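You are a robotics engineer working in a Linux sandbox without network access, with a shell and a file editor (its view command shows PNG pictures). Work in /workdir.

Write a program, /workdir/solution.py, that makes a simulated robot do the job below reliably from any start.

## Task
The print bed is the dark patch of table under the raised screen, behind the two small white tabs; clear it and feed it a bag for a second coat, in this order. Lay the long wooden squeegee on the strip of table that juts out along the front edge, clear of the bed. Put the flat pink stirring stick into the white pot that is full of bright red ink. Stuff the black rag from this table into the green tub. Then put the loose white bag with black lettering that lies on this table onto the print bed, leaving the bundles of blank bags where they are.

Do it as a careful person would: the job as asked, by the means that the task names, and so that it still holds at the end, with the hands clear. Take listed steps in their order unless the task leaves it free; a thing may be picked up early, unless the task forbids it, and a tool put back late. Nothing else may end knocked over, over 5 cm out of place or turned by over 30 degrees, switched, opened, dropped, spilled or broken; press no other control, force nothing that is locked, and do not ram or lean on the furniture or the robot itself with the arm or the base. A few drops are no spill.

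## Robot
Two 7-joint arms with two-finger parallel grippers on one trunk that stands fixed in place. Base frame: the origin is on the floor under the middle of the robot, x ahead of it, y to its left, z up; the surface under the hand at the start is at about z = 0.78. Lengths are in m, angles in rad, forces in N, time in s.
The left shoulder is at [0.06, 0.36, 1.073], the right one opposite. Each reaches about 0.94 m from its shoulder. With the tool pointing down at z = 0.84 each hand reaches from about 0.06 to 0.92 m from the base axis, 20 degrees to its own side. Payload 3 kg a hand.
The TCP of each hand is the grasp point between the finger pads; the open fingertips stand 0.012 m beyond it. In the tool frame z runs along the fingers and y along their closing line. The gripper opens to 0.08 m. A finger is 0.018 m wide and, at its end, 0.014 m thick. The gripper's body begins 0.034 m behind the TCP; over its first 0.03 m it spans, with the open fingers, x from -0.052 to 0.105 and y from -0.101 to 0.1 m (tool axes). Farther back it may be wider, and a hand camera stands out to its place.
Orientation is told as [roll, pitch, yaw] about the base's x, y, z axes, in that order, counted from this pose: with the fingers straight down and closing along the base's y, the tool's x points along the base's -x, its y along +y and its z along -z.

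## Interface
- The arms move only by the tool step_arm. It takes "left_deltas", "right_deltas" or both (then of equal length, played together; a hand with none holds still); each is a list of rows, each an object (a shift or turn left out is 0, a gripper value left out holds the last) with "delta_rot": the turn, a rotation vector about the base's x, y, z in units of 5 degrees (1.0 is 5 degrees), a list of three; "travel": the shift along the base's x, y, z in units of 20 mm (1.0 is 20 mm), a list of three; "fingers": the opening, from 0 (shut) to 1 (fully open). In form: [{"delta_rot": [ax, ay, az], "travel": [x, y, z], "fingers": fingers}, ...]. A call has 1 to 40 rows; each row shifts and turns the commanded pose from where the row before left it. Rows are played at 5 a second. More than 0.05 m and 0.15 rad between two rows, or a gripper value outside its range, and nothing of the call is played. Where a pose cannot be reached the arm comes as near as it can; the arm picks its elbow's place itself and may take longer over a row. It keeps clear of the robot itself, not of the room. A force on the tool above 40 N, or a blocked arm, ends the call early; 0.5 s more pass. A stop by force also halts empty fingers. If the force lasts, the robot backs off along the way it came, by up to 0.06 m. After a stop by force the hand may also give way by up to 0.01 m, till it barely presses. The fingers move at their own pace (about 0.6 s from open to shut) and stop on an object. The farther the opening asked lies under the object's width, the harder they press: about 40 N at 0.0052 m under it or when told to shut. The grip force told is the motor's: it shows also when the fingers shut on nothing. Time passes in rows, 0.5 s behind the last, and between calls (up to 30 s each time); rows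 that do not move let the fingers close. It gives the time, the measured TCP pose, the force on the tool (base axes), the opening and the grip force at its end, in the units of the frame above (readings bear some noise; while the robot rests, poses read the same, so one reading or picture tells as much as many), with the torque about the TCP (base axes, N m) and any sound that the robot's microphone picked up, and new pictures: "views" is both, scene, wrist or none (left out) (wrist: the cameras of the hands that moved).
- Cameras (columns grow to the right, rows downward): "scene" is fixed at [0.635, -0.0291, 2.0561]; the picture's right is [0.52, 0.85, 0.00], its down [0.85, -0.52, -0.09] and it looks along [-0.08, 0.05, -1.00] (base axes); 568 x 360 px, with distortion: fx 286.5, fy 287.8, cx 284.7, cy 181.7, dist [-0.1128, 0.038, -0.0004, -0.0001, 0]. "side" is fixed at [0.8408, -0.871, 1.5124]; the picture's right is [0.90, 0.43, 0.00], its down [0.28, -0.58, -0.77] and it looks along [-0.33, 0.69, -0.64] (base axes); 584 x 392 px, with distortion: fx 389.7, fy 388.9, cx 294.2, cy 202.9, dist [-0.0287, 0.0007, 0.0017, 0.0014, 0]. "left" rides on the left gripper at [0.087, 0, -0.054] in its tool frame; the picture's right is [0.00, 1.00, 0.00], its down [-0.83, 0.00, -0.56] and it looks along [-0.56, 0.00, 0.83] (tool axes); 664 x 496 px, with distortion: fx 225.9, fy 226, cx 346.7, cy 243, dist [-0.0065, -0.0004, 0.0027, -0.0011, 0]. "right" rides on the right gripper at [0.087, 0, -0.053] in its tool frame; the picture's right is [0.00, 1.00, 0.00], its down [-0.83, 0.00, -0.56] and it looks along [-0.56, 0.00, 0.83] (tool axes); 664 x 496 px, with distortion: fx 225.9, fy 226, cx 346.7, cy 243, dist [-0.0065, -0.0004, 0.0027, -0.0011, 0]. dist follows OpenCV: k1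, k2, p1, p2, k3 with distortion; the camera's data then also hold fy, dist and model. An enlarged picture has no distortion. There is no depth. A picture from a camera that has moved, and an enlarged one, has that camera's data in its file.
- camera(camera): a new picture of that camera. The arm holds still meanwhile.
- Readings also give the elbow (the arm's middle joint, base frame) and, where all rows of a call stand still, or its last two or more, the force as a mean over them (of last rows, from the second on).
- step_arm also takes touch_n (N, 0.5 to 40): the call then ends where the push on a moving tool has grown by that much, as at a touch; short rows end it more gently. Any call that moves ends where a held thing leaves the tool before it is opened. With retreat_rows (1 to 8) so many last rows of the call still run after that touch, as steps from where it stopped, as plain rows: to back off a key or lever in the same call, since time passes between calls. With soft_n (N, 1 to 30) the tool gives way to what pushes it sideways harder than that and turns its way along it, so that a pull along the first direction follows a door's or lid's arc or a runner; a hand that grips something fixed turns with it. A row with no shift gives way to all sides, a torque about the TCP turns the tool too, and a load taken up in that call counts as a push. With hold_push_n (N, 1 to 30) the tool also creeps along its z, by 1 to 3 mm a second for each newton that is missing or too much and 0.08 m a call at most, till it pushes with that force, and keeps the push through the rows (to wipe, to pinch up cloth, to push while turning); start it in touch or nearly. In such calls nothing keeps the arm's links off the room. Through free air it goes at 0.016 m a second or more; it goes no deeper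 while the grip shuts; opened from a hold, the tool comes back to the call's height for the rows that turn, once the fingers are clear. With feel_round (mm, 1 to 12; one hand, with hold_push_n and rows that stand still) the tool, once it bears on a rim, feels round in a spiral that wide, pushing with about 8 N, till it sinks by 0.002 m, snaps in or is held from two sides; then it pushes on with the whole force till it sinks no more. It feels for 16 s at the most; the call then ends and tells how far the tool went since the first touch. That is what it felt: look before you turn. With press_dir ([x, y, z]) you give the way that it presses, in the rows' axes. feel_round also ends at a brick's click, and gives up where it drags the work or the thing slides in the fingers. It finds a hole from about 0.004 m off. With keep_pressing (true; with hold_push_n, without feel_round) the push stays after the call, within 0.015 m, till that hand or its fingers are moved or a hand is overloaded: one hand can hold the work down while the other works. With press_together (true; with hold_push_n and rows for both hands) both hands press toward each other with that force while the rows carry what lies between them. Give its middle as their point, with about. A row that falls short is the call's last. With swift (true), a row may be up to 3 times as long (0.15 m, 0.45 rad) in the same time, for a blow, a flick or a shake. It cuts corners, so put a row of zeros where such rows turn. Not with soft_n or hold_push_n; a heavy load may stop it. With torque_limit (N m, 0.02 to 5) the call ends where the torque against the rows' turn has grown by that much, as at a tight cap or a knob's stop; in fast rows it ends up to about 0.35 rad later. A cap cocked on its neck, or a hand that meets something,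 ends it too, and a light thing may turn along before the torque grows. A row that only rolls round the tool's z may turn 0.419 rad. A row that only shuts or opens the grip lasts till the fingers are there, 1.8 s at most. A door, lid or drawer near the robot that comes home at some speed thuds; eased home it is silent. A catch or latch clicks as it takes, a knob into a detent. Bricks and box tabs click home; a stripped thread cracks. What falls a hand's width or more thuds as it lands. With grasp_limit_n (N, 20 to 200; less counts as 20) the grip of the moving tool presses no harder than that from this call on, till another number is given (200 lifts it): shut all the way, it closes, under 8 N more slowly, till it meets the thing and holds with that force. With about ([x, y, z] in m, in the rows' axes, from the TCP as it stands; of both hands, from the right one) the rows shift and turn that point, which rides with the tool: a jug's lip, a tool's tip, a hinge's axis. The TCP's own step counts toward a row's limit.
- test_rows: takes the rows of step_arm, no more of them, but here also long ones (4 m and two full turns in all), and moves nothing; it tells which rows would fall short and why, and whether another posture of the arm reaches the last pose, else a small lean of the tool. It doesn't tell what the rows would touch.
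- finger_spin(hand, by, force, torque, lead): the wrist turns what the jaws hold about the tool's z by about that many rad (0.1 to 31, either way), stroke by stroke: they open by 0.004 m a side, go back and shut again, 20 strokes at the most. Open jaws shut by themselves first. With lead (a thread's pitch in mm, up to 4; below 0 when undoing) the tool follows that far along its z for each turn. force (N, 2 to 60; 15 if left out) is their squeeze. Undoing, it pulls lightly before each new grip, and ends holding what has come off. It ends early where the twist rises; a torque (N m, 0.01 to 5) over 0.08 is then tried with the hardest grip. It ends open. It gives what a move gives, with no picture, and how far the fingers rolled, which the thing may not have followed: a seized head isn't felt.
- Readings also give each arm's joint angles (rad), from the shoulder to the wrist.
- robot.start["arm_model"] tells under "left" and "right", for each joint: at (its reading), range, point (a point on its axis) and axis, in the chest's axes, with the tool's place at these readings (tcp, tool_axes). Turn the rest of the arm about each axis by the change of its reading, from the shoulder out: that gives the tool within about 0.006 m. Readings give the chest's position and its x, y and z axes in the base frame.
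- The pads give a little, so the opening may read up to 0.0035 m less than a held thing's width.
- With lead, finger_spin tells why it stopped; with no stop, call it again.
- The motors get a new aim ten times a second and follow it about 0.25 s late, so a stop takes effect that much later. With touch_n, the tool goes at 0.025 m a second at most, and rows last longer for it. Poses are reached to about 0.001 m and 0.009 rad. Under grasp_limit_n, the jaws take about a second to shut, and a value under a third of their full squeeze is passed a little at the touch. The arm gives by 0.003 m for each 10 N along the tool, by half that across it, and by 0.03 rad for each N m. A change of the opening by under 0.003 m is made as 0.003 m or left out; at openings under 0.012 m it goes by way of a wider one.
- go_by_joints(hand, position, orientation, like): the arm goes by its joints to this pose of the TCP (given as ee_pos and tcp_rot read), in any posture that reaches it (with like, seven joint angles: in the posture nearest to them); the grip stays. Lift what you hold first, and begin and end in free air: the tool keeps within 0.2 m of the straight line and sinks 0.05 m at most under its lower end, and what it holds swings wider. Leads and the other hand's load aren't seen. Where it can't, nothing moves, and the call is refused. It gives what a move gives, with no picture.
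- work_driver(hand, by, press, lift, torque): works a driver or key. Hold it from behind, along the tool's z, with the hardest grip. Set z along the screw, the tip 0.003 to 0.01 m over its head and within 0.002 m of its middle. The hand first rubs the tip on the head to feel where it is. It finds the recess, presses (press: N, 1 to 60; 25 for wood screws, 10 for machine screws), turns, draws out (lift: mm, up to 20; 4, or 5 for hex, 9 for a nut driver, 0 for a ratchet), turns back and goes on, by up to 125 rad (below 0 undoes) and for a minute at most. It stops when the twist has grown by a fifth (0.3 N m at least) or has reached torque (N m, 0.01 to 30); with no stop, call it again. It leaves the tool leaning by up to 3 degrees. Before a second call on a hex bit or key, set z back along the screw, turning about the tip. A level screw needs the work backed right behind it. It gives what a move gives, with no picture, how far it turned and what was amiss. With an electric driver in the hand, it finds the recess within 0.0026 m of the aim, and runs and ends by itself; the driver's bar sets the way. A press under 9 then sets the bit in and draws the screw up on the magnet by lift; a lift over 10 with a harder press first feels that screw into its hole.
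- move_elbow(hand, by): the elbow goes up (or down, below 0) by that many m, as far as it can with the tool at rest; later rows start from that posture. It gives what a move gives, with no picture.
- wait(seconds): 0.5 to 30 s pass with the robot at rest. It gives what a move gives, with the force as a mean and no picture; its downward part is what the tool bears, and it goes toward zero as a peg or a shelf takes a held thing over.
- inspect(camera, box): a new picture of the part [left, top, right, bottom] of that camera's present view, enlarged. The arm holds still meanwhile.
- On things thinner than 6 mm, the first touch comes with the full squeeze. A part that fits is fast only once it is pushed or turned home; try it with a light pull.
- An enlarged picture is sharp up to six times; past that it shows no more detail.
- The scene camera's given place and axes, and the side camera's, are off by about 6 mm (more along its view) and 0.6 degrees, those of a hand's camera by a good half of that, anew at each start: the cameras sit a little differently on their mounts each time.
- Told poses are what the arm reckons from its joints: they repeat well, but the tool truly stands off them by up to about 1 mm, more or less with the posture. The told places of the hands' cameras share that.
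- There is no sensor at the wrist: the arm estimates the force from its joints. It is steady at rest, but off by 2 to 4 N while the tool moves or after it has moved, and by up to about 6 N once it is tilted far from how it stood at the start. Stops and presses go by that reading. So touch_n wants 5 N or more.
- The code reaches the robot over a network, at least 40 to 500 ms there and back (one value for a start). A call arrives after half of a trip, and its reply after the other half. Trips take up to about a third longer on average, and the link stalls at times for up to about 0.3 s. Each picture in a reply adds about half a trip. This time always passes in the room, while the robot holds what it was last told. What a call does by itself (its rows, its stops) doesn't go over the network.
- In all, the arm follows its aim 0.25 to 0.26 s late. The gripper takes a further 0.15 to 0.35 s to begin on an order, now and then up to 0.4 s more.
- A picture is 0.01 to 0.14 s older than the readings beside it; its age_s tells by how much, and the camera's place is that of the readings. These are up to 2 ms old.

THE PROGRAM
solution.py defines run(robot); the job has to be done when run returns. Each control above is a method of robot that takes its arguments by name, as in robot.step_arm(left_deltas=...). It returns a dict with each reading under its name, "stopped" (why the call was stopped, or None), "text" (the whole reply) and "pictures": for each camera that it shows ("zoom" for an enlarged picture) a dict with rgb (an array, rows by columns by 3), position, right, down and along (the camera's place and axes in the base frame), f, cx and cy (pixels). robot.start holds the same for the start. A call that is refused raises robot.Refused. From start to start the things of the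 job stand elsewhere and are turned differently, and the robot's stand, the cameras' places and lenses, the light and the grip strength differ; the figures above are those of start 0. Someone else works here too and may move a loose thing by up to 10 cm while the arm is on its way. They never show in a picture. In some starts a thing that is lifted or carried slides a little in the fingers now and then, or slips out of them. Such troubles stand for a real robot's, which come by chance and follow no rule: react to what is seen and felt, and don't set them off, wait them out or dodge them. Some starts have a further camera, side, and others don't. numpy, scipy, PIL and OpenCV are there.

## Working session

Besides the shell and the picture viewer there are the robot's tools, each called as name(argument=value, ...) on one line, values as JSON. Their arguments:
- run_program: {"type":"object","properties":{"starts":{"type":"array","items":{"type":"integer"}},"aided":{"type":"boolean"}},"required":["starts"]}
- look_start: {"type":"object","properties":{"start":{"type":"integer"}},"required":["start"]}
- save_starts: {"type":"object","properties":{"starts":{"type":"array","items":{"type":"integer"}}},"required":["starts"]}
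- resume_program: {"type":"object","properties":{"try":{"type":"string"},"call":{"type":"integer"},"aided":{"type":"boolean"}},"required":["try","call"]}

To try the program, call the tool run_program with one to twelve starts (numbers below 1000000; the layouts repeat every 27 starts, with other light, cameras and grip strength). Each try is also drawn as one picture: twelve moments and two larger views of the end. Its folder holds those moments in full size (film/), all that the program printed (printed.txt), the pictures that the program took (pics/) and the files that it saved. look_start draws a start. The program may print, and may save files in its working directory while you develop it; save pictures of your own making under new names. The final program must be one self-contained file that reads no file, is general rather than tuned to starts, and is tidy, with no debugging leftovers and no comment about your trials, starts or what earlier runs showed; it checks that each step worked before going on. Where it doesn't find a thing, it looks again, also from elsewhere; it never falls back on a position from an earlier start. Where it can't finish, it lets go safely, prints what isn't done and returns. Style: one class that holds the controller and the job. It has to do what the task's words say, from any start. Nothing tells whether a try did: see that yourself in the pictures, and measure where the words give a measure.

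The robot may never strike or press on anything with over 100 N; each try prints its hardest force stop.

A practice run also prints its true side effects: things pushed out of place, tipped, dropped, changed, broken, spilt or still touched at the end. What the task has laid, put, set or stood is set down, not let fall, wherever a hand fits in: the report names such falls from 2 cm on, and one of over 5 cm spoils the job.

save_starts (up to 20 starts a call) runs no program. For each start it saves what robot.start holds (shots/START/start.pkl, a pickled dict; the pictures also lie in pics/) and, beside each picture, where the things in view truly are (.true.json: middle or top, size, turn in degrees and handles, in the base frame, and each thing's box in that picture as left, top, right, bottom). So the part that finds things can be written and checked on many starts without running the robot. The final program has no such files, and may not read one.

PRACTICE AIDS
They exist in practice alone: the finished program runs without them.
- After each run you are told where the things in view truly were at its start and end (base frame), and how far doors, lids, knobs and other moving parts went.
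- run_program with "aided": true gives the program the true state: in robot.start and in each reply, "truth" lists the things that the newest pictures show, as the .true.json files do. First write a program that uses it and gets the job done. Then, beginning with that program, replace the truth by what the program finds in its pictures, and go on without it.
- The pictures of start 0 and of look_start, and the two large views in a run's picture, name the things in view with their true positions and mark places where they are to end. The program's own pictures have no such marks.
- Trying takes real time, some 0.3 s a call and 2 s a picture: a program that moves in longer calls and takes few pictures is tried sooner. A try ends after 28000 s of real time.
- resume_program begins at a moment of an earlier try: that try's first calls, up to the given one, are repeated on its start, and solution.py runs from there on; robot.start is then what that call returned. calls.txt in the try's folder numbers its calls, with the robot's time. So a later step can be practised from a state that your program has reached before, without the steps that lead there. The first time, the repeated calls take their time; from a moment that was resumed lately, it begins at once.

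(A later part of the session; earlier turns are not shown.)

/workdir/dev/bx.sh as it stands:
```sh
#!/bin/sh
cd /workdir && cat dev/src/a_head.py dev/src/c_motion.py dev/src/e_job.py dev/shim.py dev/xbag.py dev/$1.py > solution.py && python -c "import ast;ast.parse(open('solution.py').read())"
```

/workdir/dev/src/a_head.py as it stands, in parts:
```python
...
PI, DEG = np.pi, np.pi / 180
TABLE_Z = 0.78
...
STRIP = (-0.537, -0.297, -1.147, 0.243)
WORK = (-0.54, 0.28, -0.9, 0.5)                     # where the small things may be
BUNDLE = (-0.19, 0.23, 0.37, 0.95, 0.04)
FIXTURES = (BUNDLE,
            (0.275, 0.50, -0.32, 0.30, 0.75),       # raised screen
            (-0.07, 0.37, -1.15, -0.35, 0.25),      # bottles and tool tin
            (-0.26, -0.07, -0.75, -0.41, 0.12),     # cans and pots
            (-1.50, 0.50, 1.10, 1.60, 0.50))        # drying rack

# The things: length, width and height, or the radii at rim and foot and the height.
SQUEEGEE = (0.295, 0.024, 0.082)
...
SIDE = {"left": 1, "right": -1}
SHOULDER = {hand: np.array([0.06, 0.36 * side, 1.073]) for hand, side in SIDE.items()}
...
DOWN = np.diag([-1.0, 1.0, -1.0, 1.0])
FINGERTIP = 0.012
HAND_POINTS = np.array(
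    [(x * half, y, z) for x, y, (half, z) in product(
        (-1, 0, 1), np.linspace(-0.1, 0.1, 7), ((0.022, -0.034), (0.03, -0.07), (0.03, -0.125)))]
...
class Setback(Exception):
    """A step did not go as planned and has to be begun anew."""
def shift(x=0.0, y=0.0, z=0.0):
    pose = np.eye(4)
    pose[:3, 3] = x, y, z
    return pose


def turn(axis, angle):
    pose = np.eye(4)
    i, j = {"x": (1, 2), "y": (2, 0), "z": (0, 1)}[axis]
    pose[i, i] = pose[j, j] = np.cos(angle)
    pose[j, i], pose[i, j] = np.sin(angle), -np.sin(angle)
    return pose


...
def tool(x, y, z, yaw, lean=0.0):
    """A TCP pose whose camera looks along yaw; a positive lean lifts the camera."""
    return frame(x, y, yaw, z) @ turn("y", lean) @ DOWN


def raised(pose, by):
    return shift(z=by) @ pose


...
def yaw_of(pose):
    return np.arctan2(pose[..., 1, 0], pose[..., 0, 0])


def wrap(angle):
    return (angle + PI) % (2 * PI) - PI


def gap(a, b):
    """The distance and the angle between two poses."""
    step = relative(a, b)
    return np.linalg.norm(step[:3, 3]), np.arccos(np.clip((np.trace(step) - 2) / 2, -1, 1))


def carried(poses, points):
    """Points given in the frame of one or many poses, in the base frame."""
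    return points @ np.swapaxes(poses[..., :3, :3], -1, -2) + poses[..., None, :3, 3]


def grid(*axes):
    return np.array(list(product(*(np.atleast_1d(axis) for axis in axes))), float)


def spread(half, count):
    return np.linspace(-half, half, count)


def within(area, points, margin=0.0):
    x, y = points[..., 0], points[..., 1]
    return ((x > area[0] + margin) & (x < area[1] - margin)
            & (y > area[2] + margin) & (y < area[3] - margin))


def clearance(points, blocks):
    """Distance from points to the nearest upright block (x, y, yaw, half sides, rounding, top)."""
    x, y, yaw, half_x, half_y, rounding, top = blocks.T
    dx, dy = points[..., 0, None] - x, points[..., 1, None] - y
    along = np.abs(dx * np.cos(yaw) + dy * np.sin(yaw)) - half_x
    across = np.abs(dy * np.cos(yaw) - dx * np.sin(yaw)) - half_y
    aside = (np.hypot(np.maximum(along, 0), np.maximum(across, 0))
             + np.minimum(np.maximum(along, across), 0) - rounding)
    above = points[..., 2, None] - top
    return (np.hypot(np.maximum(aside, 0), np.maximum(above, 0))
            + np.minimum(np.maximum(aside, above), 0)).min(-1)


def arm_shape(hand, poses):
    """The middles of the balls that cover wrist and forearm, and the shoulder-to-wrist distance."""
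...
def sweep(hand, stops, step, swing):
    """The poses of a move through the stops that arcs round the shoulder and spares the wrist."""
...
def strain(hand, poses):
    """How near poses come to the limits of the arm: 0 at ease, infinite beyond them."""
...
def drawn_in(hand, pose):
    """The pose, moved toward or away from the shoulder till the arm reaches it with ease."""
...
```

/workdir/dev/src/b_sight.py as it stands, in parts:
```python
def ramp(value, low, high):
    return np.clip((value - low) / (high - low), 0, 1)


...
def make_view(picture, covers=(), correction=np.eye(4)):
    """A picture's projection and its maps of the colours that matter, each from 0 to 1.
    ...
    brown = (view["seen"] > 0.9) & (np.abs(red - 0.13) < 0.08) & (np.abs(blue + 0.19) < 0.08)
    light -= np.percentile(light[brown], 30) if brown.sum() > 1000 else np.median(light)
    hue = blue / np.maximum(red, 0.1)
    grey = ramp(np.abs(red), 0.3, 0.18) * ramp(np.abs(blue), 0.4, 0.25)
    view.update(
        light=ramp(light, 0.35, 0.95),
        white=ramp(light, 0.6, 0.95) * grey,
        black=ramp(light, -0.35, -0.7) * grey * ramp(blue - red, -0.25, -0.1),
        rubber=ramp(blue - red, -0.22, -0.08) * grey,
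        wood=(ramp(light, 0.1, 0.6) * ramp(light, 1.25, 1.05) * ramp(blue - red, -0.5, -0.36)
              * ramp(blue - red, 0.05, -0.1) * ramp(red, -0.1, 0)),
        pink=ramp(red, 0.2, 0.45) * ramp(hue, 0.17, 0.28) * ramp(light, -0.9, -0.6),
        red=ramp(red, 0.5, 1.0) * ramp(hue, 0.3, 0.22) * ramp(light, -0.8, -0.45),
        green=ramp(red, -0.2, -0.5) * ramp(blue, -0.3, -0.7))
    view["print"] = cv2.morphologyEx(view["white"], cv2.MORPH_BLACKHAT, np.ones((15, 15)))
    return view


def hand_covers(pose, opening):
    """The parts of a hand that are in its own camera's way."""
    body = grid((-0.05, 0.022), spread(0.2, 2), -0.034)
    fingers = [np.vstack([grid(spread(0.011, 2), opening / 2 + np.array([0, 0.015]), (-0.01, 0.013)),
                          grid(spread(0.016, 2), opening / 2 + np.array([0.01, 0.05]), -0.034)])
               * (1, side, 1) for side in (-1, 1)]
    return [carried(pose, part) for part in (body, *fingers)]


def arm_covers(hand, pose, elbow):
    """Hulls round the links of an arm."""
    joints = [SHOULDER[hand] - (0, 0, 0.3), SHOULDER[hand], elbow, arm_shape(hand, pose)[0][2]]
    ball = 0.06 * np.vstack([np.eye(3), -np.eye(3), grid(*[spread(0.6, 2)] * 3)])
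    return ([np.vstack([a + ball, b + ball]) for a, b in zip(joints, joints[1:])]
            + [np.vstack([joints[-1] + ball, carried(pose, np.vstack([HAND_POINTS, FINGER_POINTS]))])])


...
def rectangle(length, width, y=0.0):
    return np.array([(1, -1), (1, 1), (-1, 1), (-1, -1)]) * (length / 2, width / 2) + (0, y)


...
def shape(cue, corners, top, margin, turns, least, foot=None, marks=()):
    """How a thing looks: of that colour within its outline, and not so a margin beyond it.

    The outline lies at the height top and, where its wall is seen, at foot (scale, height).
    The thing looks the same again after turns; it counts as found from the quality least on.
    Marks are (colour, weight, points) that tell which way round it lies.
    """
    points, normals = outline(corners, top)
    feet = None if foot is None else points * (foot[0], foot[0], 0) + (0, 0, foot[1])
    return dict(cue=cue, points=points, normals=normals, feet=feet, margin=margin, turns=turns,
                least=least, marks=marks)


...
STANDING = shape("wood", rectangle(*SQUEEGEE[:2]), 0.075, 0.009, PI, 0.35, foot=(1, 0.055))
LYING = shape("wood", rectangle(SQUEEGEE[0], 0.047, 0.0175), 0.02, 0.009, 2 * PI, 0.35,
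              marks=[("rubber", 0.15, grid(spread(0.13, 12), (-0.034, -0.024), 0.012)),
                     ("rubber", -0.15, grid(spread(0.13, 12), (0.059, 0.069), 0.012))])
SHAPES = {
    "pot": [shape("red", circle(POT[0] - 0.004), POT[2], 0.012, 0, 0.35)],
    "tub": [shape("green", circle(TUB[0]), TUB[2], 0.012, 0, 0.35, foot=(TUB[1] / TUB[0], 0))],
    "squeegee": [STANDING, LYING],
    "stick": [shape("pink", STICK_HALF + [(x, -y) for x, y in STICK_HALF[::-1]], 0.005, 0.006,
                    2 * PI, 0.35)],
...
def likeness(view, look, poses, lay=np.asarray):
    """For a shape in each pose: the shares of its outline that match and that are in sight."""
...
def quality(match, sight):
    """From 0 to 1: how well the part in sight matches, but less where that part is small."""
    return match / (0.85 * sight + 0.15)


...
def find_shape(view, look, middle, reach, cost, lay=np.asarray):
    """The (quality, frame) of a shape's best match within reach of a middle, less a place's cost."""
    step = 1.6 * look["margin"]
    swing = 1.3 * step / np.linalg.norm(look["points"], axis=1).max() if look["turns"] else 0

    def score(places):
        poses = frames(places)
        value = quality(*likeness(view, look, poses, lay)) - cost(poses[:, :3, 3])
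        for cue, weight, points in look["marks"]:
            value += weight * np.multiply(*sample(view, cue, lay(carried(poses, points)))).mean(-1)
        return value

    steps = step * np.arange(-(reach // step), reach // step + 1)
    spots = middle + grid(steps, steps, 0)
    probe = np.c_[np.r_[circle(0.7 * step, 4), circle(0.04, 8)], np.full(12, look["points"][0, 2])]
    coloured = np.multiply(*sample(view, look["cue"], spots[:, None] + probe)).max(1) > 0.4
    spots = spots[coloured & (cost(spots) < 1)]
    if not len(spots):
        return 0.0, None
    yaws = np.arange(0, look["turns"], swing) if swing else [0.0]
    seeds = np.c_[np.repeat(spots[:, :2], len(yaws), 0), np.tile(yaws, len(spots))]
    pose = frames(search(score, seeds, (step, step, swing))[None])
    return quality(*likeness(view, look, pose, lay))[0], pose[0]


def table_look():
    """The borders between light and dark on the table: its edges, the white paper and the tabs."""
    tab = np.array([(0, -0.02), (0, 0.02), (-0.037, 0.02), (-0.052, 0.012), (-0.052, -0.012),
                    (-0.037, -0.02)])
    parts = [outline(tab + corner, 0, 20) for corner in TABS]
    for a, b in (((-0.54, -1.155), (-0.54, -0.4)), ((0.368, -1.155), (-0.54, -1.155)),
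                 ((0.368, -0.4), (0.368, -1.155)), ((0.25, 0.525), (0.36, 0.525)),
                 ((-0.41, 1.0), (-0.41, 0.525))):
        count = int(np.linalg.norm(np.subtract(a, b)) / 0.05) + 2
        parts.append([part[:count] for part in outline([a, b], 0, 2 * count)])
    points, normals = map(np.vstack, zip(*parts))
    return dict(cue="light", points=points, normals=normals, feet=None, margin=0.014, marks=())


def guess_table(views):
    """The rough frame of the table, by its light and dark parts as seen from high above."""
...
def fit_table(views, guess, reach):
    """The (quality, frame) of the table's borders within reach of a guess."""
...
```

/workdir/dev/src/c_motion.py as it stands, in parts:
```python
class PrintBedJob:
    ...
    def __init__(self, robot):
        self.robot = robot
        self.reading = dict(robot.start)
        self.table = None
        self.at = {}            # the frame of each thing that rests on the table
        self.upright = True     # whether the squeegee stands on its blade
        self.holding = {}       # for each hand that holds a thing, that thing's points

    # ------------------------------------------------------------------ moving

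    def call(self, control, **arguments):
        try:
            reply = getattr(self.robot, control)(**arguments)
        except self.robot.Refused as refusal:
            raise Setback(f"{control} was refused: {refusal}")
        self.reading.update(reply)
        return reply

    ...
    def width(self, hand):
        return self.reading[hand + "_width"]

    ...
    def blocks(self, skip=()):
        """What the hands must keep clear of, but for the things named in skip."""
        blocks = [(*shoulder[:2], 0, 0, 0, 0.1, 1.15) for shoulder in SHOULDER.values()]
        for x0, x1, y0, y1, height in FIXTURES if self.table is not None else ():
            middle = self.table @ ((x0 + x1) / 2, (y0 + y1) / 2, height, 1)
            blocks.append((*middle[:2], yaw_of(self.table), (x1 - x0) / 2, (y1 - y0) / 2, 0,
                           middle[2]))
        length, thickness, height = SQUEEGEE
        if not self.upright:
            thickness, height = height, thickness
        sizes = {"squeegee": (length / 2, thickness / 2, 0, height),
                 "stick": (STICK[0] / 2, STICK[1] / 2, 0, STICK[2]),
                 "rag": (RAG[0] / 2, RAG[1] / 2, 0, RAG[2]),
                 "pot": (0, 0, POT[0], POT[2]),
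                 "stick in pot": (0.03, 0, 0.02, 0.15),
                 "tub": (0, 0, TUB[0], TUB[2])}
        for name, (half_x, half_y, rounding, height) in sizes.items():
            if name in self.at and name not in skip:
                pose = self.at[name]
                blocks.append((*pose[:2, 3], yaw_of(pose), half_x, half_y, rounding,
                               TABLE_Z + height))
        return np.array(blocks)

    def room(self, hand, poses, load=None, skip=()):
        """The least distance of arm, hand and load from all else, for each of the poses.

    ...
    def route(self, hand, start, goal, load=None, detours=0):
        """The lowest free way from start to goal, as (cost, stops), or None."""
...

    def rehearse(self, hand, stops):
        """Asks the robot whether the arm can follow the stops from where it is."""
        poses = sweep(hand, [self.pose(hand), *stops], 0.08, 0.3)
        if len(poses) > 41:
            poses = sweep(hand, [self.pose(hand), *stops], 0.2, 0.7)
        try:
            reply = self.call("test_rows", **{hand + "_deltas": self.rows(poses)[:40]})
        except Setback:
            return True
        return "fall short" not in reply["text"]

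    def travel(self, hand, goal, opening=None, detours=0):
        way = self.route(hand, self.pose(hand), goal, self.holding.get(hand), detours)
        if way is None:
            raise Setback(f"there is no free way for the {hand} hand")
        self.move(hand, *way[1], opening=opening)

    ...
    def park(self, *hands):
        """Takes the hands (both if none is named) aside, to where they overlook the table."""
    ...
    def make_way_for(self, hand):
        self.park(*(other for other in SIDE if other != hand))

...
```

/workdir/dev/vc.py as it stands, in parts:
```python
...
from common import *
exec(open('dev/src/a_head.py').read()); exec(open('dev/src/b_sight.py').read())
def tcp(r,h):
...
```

View /workdir/out/m.png

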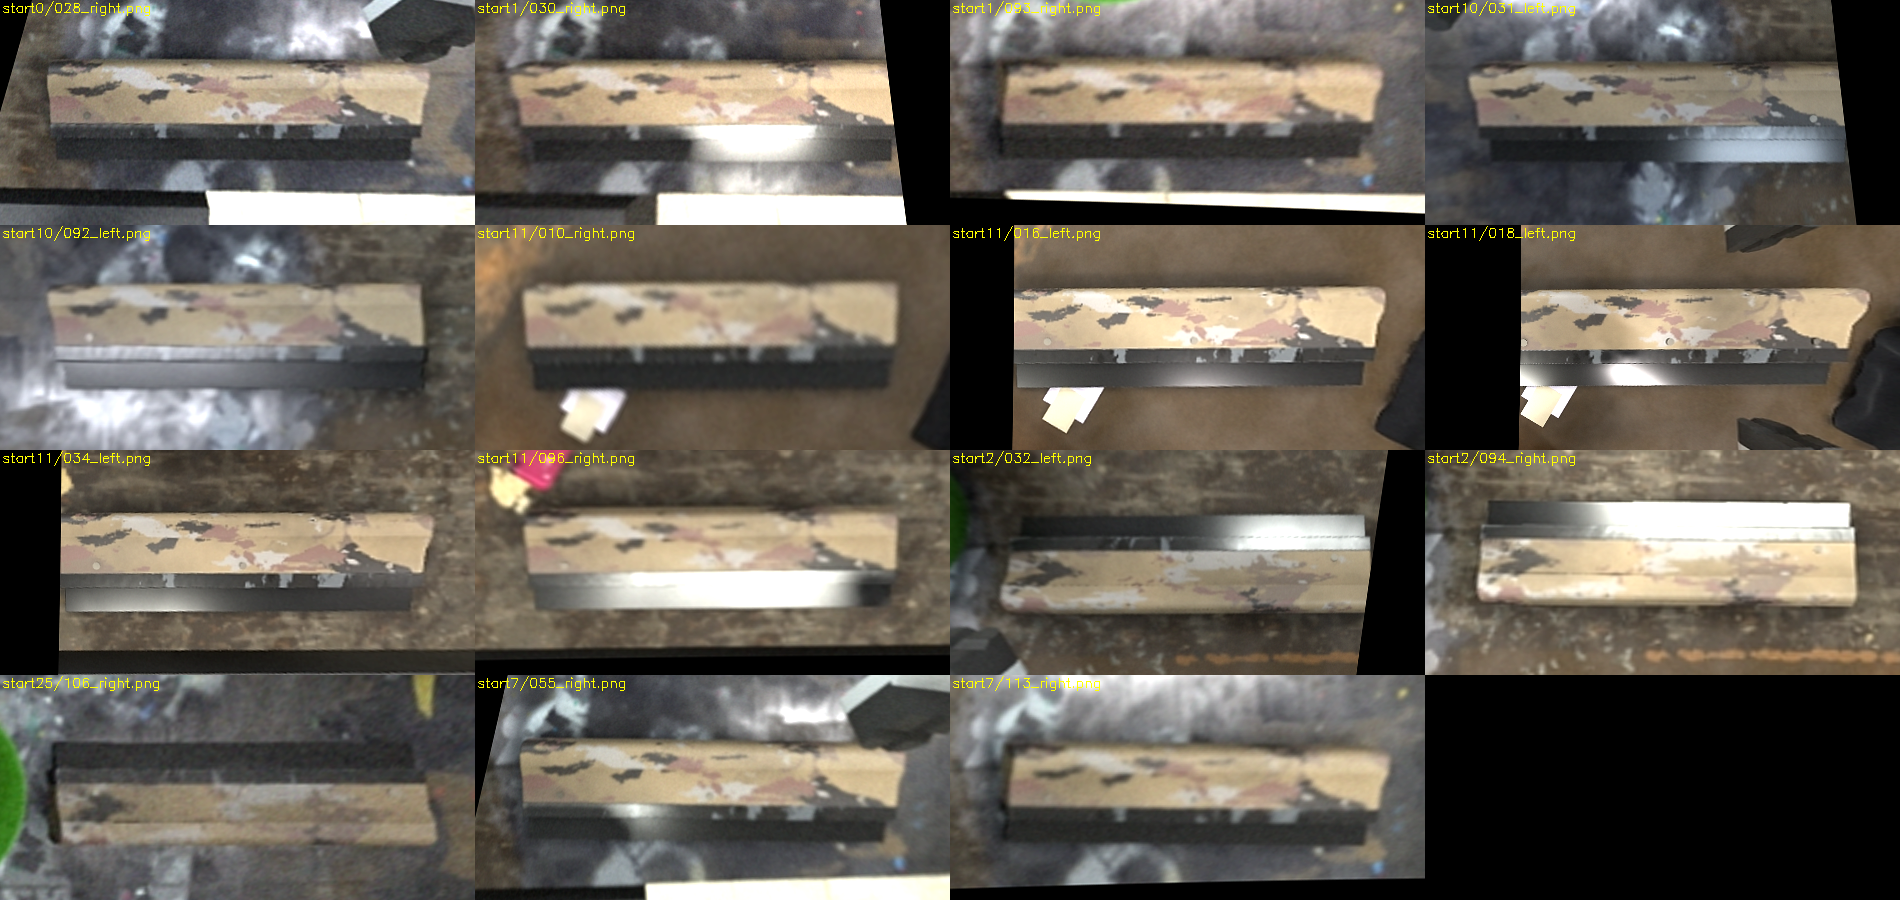

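```bash
cd /workdir && python - <<'EOF'
s=open('dev/src/a_head.py').read()
s=s.replace('''WORK = (-0.54, 0.28, -0.9, 0.5)                     # where the small things may be
''','''TOP = ((-0.54, 0.37, -1.155, 0.245), (-0.4, 0.37, 0.24, 1.0))
''')
s=s.replace('''            (-1.50, 0.50, 1.10, 1.60, 0.50))        # drying rack
''','''            (-1.50, 0.50, 1.10, 1.60, 0.50))        # drying rack
OVERLOOKS = ((-0.2, -0.05), (-0.3, -0.3), (-0.2, 0.3), (-0.08, -0.05))
''')
s=s.replace('''FINGERTIP = 0.012
''','''FINGERTIP = 0.012
CAMERA = np.array([0.087, 0.0, -0.054])
''')
s=s.replace('''def clearance(points, blocks):''','''def within_any(areas, points):
    return np.any([within(area, points) for area in areas], 0)


def cheapest(options):
    return sorted(options, key=lambda option: option[0])


def clearance(points, blocks):''')
s=s.replace('''def raised(pose, by):''','''def touching(x, y, yaw, lean):
    """A TCP pose with the fingertips just on the table."""
    return tool(x, y, FINGERTIP * np.cos(lean) + 0.009 * abs(np.sin(lean)) + 0.001, yaw, lean)


def raised(pose, by):''')
open('dev/src/a_head.py','w').write(s)

s=open('dev/src/b_sight.py').read()
s=s.replace('''        rubber=ramp(blue - red, -0.22, -0.08) * grey,
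''','''        edge=cv2.dilate(ramp(np.hypot(*np.gradient(light)), 0.02, 0.1), np.ones((2, 2))),
        rubber=ramp(blue - red, -0.22, -0.08) * grey,
''')
s=s.replace('''LYING = shape("wood", rectangle(SQUEEGEE[0], 0.047, 0.0175), 0.02, 0.009, 2 * PI, 0.35,
              marks=[("rubber", 0.15, grid(spread(0.13, 12), (-0.034, -0.024), 0.012)),
                     ("rubber", -0.15, grid(spread(0.13, 12), (0.059, 0.069), 0.012))])''','''LYING = shape("wood", rectangle(SQUEEGEE[0], 0.05, 0.016), 0.02, 0.009, 2 * PI, 0.35,
              marks=[(cue, weight, grid(spread(0.13, 20), y, 0.01)) for cue, weight, y
                     in (("rubber", 0.15, -0.031), ("edge", -0.15, -0.031), ("edge", 0.15, -0.041))])''')
s=s.replace('''def hand_covers(''','''def table_pixels(view, table):
    """Which pixels of a view show the table top."""
    rows, columns = np.indices(view["seen"].shape)
    spots = (np.dstack([columns, rows, np.ones_like(rows)])
             @ np.linalg.inv(view["matrix"] @ table[:, [0, 1, 3]]).T)
    return within_any(TOP, spots[..., :2] / np.maximum(spots[..., 2:], 1e-6))


def without(view, cue):
    """The view with all of that colour counted as in the way."""
    return {**view, "seen": view["seen"] * (cv2.dilate(view[cue], np.ones((7, 7))) < 0.5)}


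def field_margin(poses, points):
    """By what angle the points lie within the clear field of the hand's camera, at the least."""
    x, y, z = np.moveaxis(carried(np.linalg.inv(poses), points) - CAMERA, -1, 0)
    ahead, aside = np.arctan2(-x, z), np.arctan2(np.abs(y), np.hypot(x, z))
    return np.min([ahead + 12 * DEG, 50 * DEG - ahead, 48 * DEG - aside], (0, -1))


def hand_covers(''')
open('dev/src/b_sight.py','w').write(s)

s=open('dev/src/c_motion.py').read()
s=s.replace('''        self.table = None
        self.at = {}            # the frame of each thing that rests on the table
        self.upright = True     # whether the squeegee stands on its blade
        self.holding = {}       # for each hand that holds a thing, that thing's points
''','''        self.table = None
        self.scene_correction = np.eye(4)
        self.at = {}            # the frame of each thing that rests on the table
        self.upright = True     # whether the squeegee stands on its blade
        self.dipped = False     # whether the stick stands in the pot, leaning along the pot's x
        self.holding = {}       # for each hand that holds a thing, that thing's points
        self.strokes_left = 10  # how often the bag may still be drawn over the table
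''')
s=s.replace('''                 "stick in pot": (0.03, 0, 0.02, 0.15),
''','')
s=s.replace('''                               TABLE_Z + height))
        return np.array(blocks)''','''                               TABLE_Z + height))
        if self.dipped and "pot" in self.at:
            pose = self.at["pot"] @ shift(0.04)
            blocks.append((*pose[:2, 3], yaw_of(pose), 0.03, 0, 0.02, TABLE_Z + 0.15))
        return np.array(blocks)''')
s=s.replace('''    def rehearse(self, hand, stops):
        """Asks the robot whether the arm can follow the stops from where it is."""
        poses = sweep(hand, [self.pose(hand), *stops], 0.08, 0.3)
        if len(poses) > 41:
            poses = sweep(hand, [self.pose(hand), *stops], 0.2, 0.7)
''','''    def can_follow(self, hand, first, *stops):
        """Whether there is a free way to first, and the robot finds all the stops in reach."""
        self.make_way_for(hand)
        way = self.route(hand, self.pose(hand), first, self.holding.get(hand))
        if way is None:
            return False
        stops = [self.pose(hand), *way[1], *stops]
        poses = sweep(hand, stops, 0.08, 0.3)
        if len(poses) > 41:
            poses = sweep(hand, stops, 0.2, 0.7)
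''')
open('dev/src/c_motion.py','w').write(s)
EOF
cat > dev/src/d_look.py <<'EOF'

    # ------------------------------------------------------------------ looking

    def view(self, camera):
        picture = self.call("camera", camera=camera)["pictures"][camera]
        if camera in SIDE:
            return make_view(picture, hand_covers(self.pose(camera), self.width(camera)))
        covers = [cover for hand in SIDE for cover
                  in arm_covers(hand, self.pose(hand), np.array(self.reading[hand + "_elbow"]))]
        return make_view(picture, covers, self.scene_correction)

    def on_table(self, points):
        return carried(np.linalg.inv(self.table), points)

    def draped(self, points):
        """Points of the bag, lifted to where it lies on the bundle or hangs down from it."""
        x, y, _ = np.moveaxis(self.on_table(points), -1, 0)
        aside = np.hypot(x - np.clip(x, *BUNDLE[:2]), y - np.clip(y, *BUNDLE[2:4]))
        return points + ramp(aside, 0.1, 0)[..., None] * (0, 0, BUNDLE[4])

    def find(self, view, name, trust=0.0, sure=False):
        """The (shape, frame) of a thing in a view, or None.

        A known thing is sought near its place, and a match elsewhere has to be better by trust.
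        """
        last = self.at.get(name)
        fixtures = FIXTURES[1:] if name == "bag" else FIXTURES

        def cost(middles):
            spots = self.on_table(middles)
            barred = ~within_any(TOP, spots) | within_any(fixtures, spots)
            moved = 0 if last is None else np.linalg.norm(middles - last[:3, 3], axis=1)
            return barred + trust * ramp(moved, 0.005, 0.02)

        if name in ("pot", "tub"):
            view = without(view, "pink" if name == "pot" else "black") if self.holding else view
        else:
            cue = SHAPES[name][0]["cue"]
            view = {**view, cue: np.float32(view[cue] * table_pixels(view, self.table))}
        lay = self.draped if name == "bag" else np.asarray
        found = []
        for look in SHAPES[name]:
            middle, reach = (self.table, 1.0) if last is None else (last, 0.12 + look["size"])
            value, sight, pose = find_shape(view, look, middle[:3, 3], reach, cost, lay)
            if sure or last is None:
                value -= 0.1 + (sight < 0.4)
            if value > look["least"]:
                unchanged = look is (STANDING if self.upright else LYING)
                found.append((-value - 2 * trust * unchanged, look, pose))
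        return cheapest(found)[0][1:] if found else None

    def note(self, view, name, trust=0.0, tolerance=0.0):
        """Takes a thing's place from a view, if it is off by more than tolerance.

        Tells whether the thing was seen.
        """
        found = self.find(view, name, trust, sure=tolerance > 0)
        if found is None:
            return False
        look, pose = found
        if name in self.at:
            if gap(self.at[name], pose)[0] < tolerance:
                return True
            turned = wrap(yaw_of(self.at[name]) - yaw_of(pose))
            if name in ("pot", "tub", "rag"):
                pose = pose @ turn("z", turned)
            elif (name == "stick" or look is STANDING) and abs(turned) > PI / 2:
                pose = pose @ turn("z", PI)
        if name == "squeegee":
            self.upright = look is STANDING
        self.at[name] = pose
        return True

    def glance(self, camera, names=("pot", "tub")):
        """Takes a picture and notes those of the things that someone has moved."""
        view = self.view(camera)
        for name in names:
            if name in self.at:
                self.note(view, name, tolerance=0.02)
        return view

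    def overlook(self, x, y):
        """A view from high above that spot of the table."""
        goal = self.table @ tool(x, y, 0.5, 0, 14 * DEG)
        hand = min(SIDE, key=lambda hand: arm_shape(hand, goal)[1] + 0.06 * SIDE[hand])
        self.make_way_for(hand)
        self.travel(hand, drawn_in(hand, goal), opening=0.08)
        return self.view(hand)

    def seek(self, *names):
        """Looks from one place after another for those of the things whose place is not known."""
        for spot in (*OVERLOOKS, None):
            missing = [name for name in names if name not in self.at]
            if not missing:
                return
            if spot is None:
                self.park()
            view = self.view("scene") if spot is None else self.overlook(*spot)
            missing = [name for name in missing if not self.note(view, name)]
        if missing:
            raise Setback(f"the {missing[0]} is nowhere to be seen")

    def vantages(self, hand, name, near):
        """Free poses from which the hand's camera looks down on all of a thing, the best first."""
        points = carried(self.at[name], SHAPES[name][0]["points"][::4])
        middle, yaw = points.mean(0), yaw_of(near @ DOWN)
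        choices = grid(np.array([0, -30, 30, -60, 60, -100, 100, 180]) * DEG, (0, 0.2, 0.4, 0.6),
                       spread(0.15, 5), spread(0.12, 3), (0.17, 0.24, 0.32, 0.42, 0.52))
        poses = np.array([shift(*middle) @ turn("z", yaw + swing) @ tool(*spot, 0, lean)
                          for swing, lean, *spot in choices])
        cost = (np.linalg.norm(poses[:, :3, 3] - near[:3, 3], axis=1) + 0.1 * np.abs(choices[:, 0])
                + np.linalg.norm(carried(poses, CAMERA[None])[:, 0, :2] - middle[:2], axis=1)
                + 2 * np.maximum(0.12 - field_margin(poses, points), 0) + 0.2 * strain(hand, poses))
        poses = poses[np.argsort(cost)[:min(np.isfinite(cost).sum(), 200)]]
        return poses[self.room(hand, poses) > 0.025]

    def look_over(self, hand, name, near=None):
        """Looks closely at a thing from above, if need be from several sides; gives the view."""
        poses = self.vantages(hand, name, self.pose(hand) if near is None else near)
        for pose in (*poses[:1], *poses[5::25][:3]):
            if self.can_follow(hand, pose):
                self.travel(hand, pose, opening=0.08)
                view = self.glance(hand)
                if self.note(view, name):
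                    return view
        del self.at[name]
        raise Setback(f"the {name} is not where it was")

    def nearer_hand(self, name):
        return min(SIDE, key=lambda hand: np.linalg.norm(self.at[name][:3, 3] - SHOULDER[hand]))

    def take_stock(self):
        """Finds the table, first roughly from afar and then by its tabs, and the things on it."""
        self.park()
        self.scene_correction = np.eye(4)
        views = [self.view(camera) for camera in ("scene", *SIDE)]
        for spot in OVERLOOKS:
            self.table = fit_table(views, guess_table(views), 0.12)[1]
            views.append(self.overlook(*spot))
            value, self.table = fit_table(views[-1:], self.table, 0.036)
            if value > 0.3:
                break
        else:
            raise Setback("the print bed is not seen")
        self.scene_correction = self.table @ np.linalg.inv(fit_table(views[:1], self.table, 0.036)[1])
        for name in SHAPES:
            self.note(views[-1], name)
        self.seek(*SHAPES)
        return True
EOF
python - <<'EOF'
s=open('/workdir/dev/src/b_sight.py').read()
s=s.replace('''    return dict(cue=cue, points=points, normals=normals, feet=feet, margin=margin, turns=turns,
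                least=least, marks=marks)''','''    return dict(cue=cue, points=points, normals=normals, feet=feet, margin=margin, turns=turns,
                least=least, marks=marks, size=np.linalg.norm(corners, axis=1).max())''')
s=s.replace('''    """The (quality, frame) of a shape's best match within reach of a middle, less a place's cost."""''','''    """The (quality, sight, frame) of a shape's best match within reach of a middle.

    What a place costs is taken off; from a cost of 1 on it is ruled out.
    """''')
s=s.replace('''1.3 * step / np.linalg.norm(look["points"], axis=1).max() if''','''1.3 * step / look["size"] if''')
s=s.replace('''        return 0.0, None
''','''        return 0.0, 0.0, None
''')
s=s.replace('''    return quality(*likeness(view, look, pose, lay))[0], pose[0]
''','''    match, sight = likeness(view, look, pose, lay)
    return quality(match, sight)[0], sight[0], pose[0]
''')
s=s.replace("feet=None, margin=0.014, marks=())","feet=None, margin=0.014)")
open('/workdir/dev/src/b_sight.py','w').write(s)
EOF
```

```text
(no output)
```

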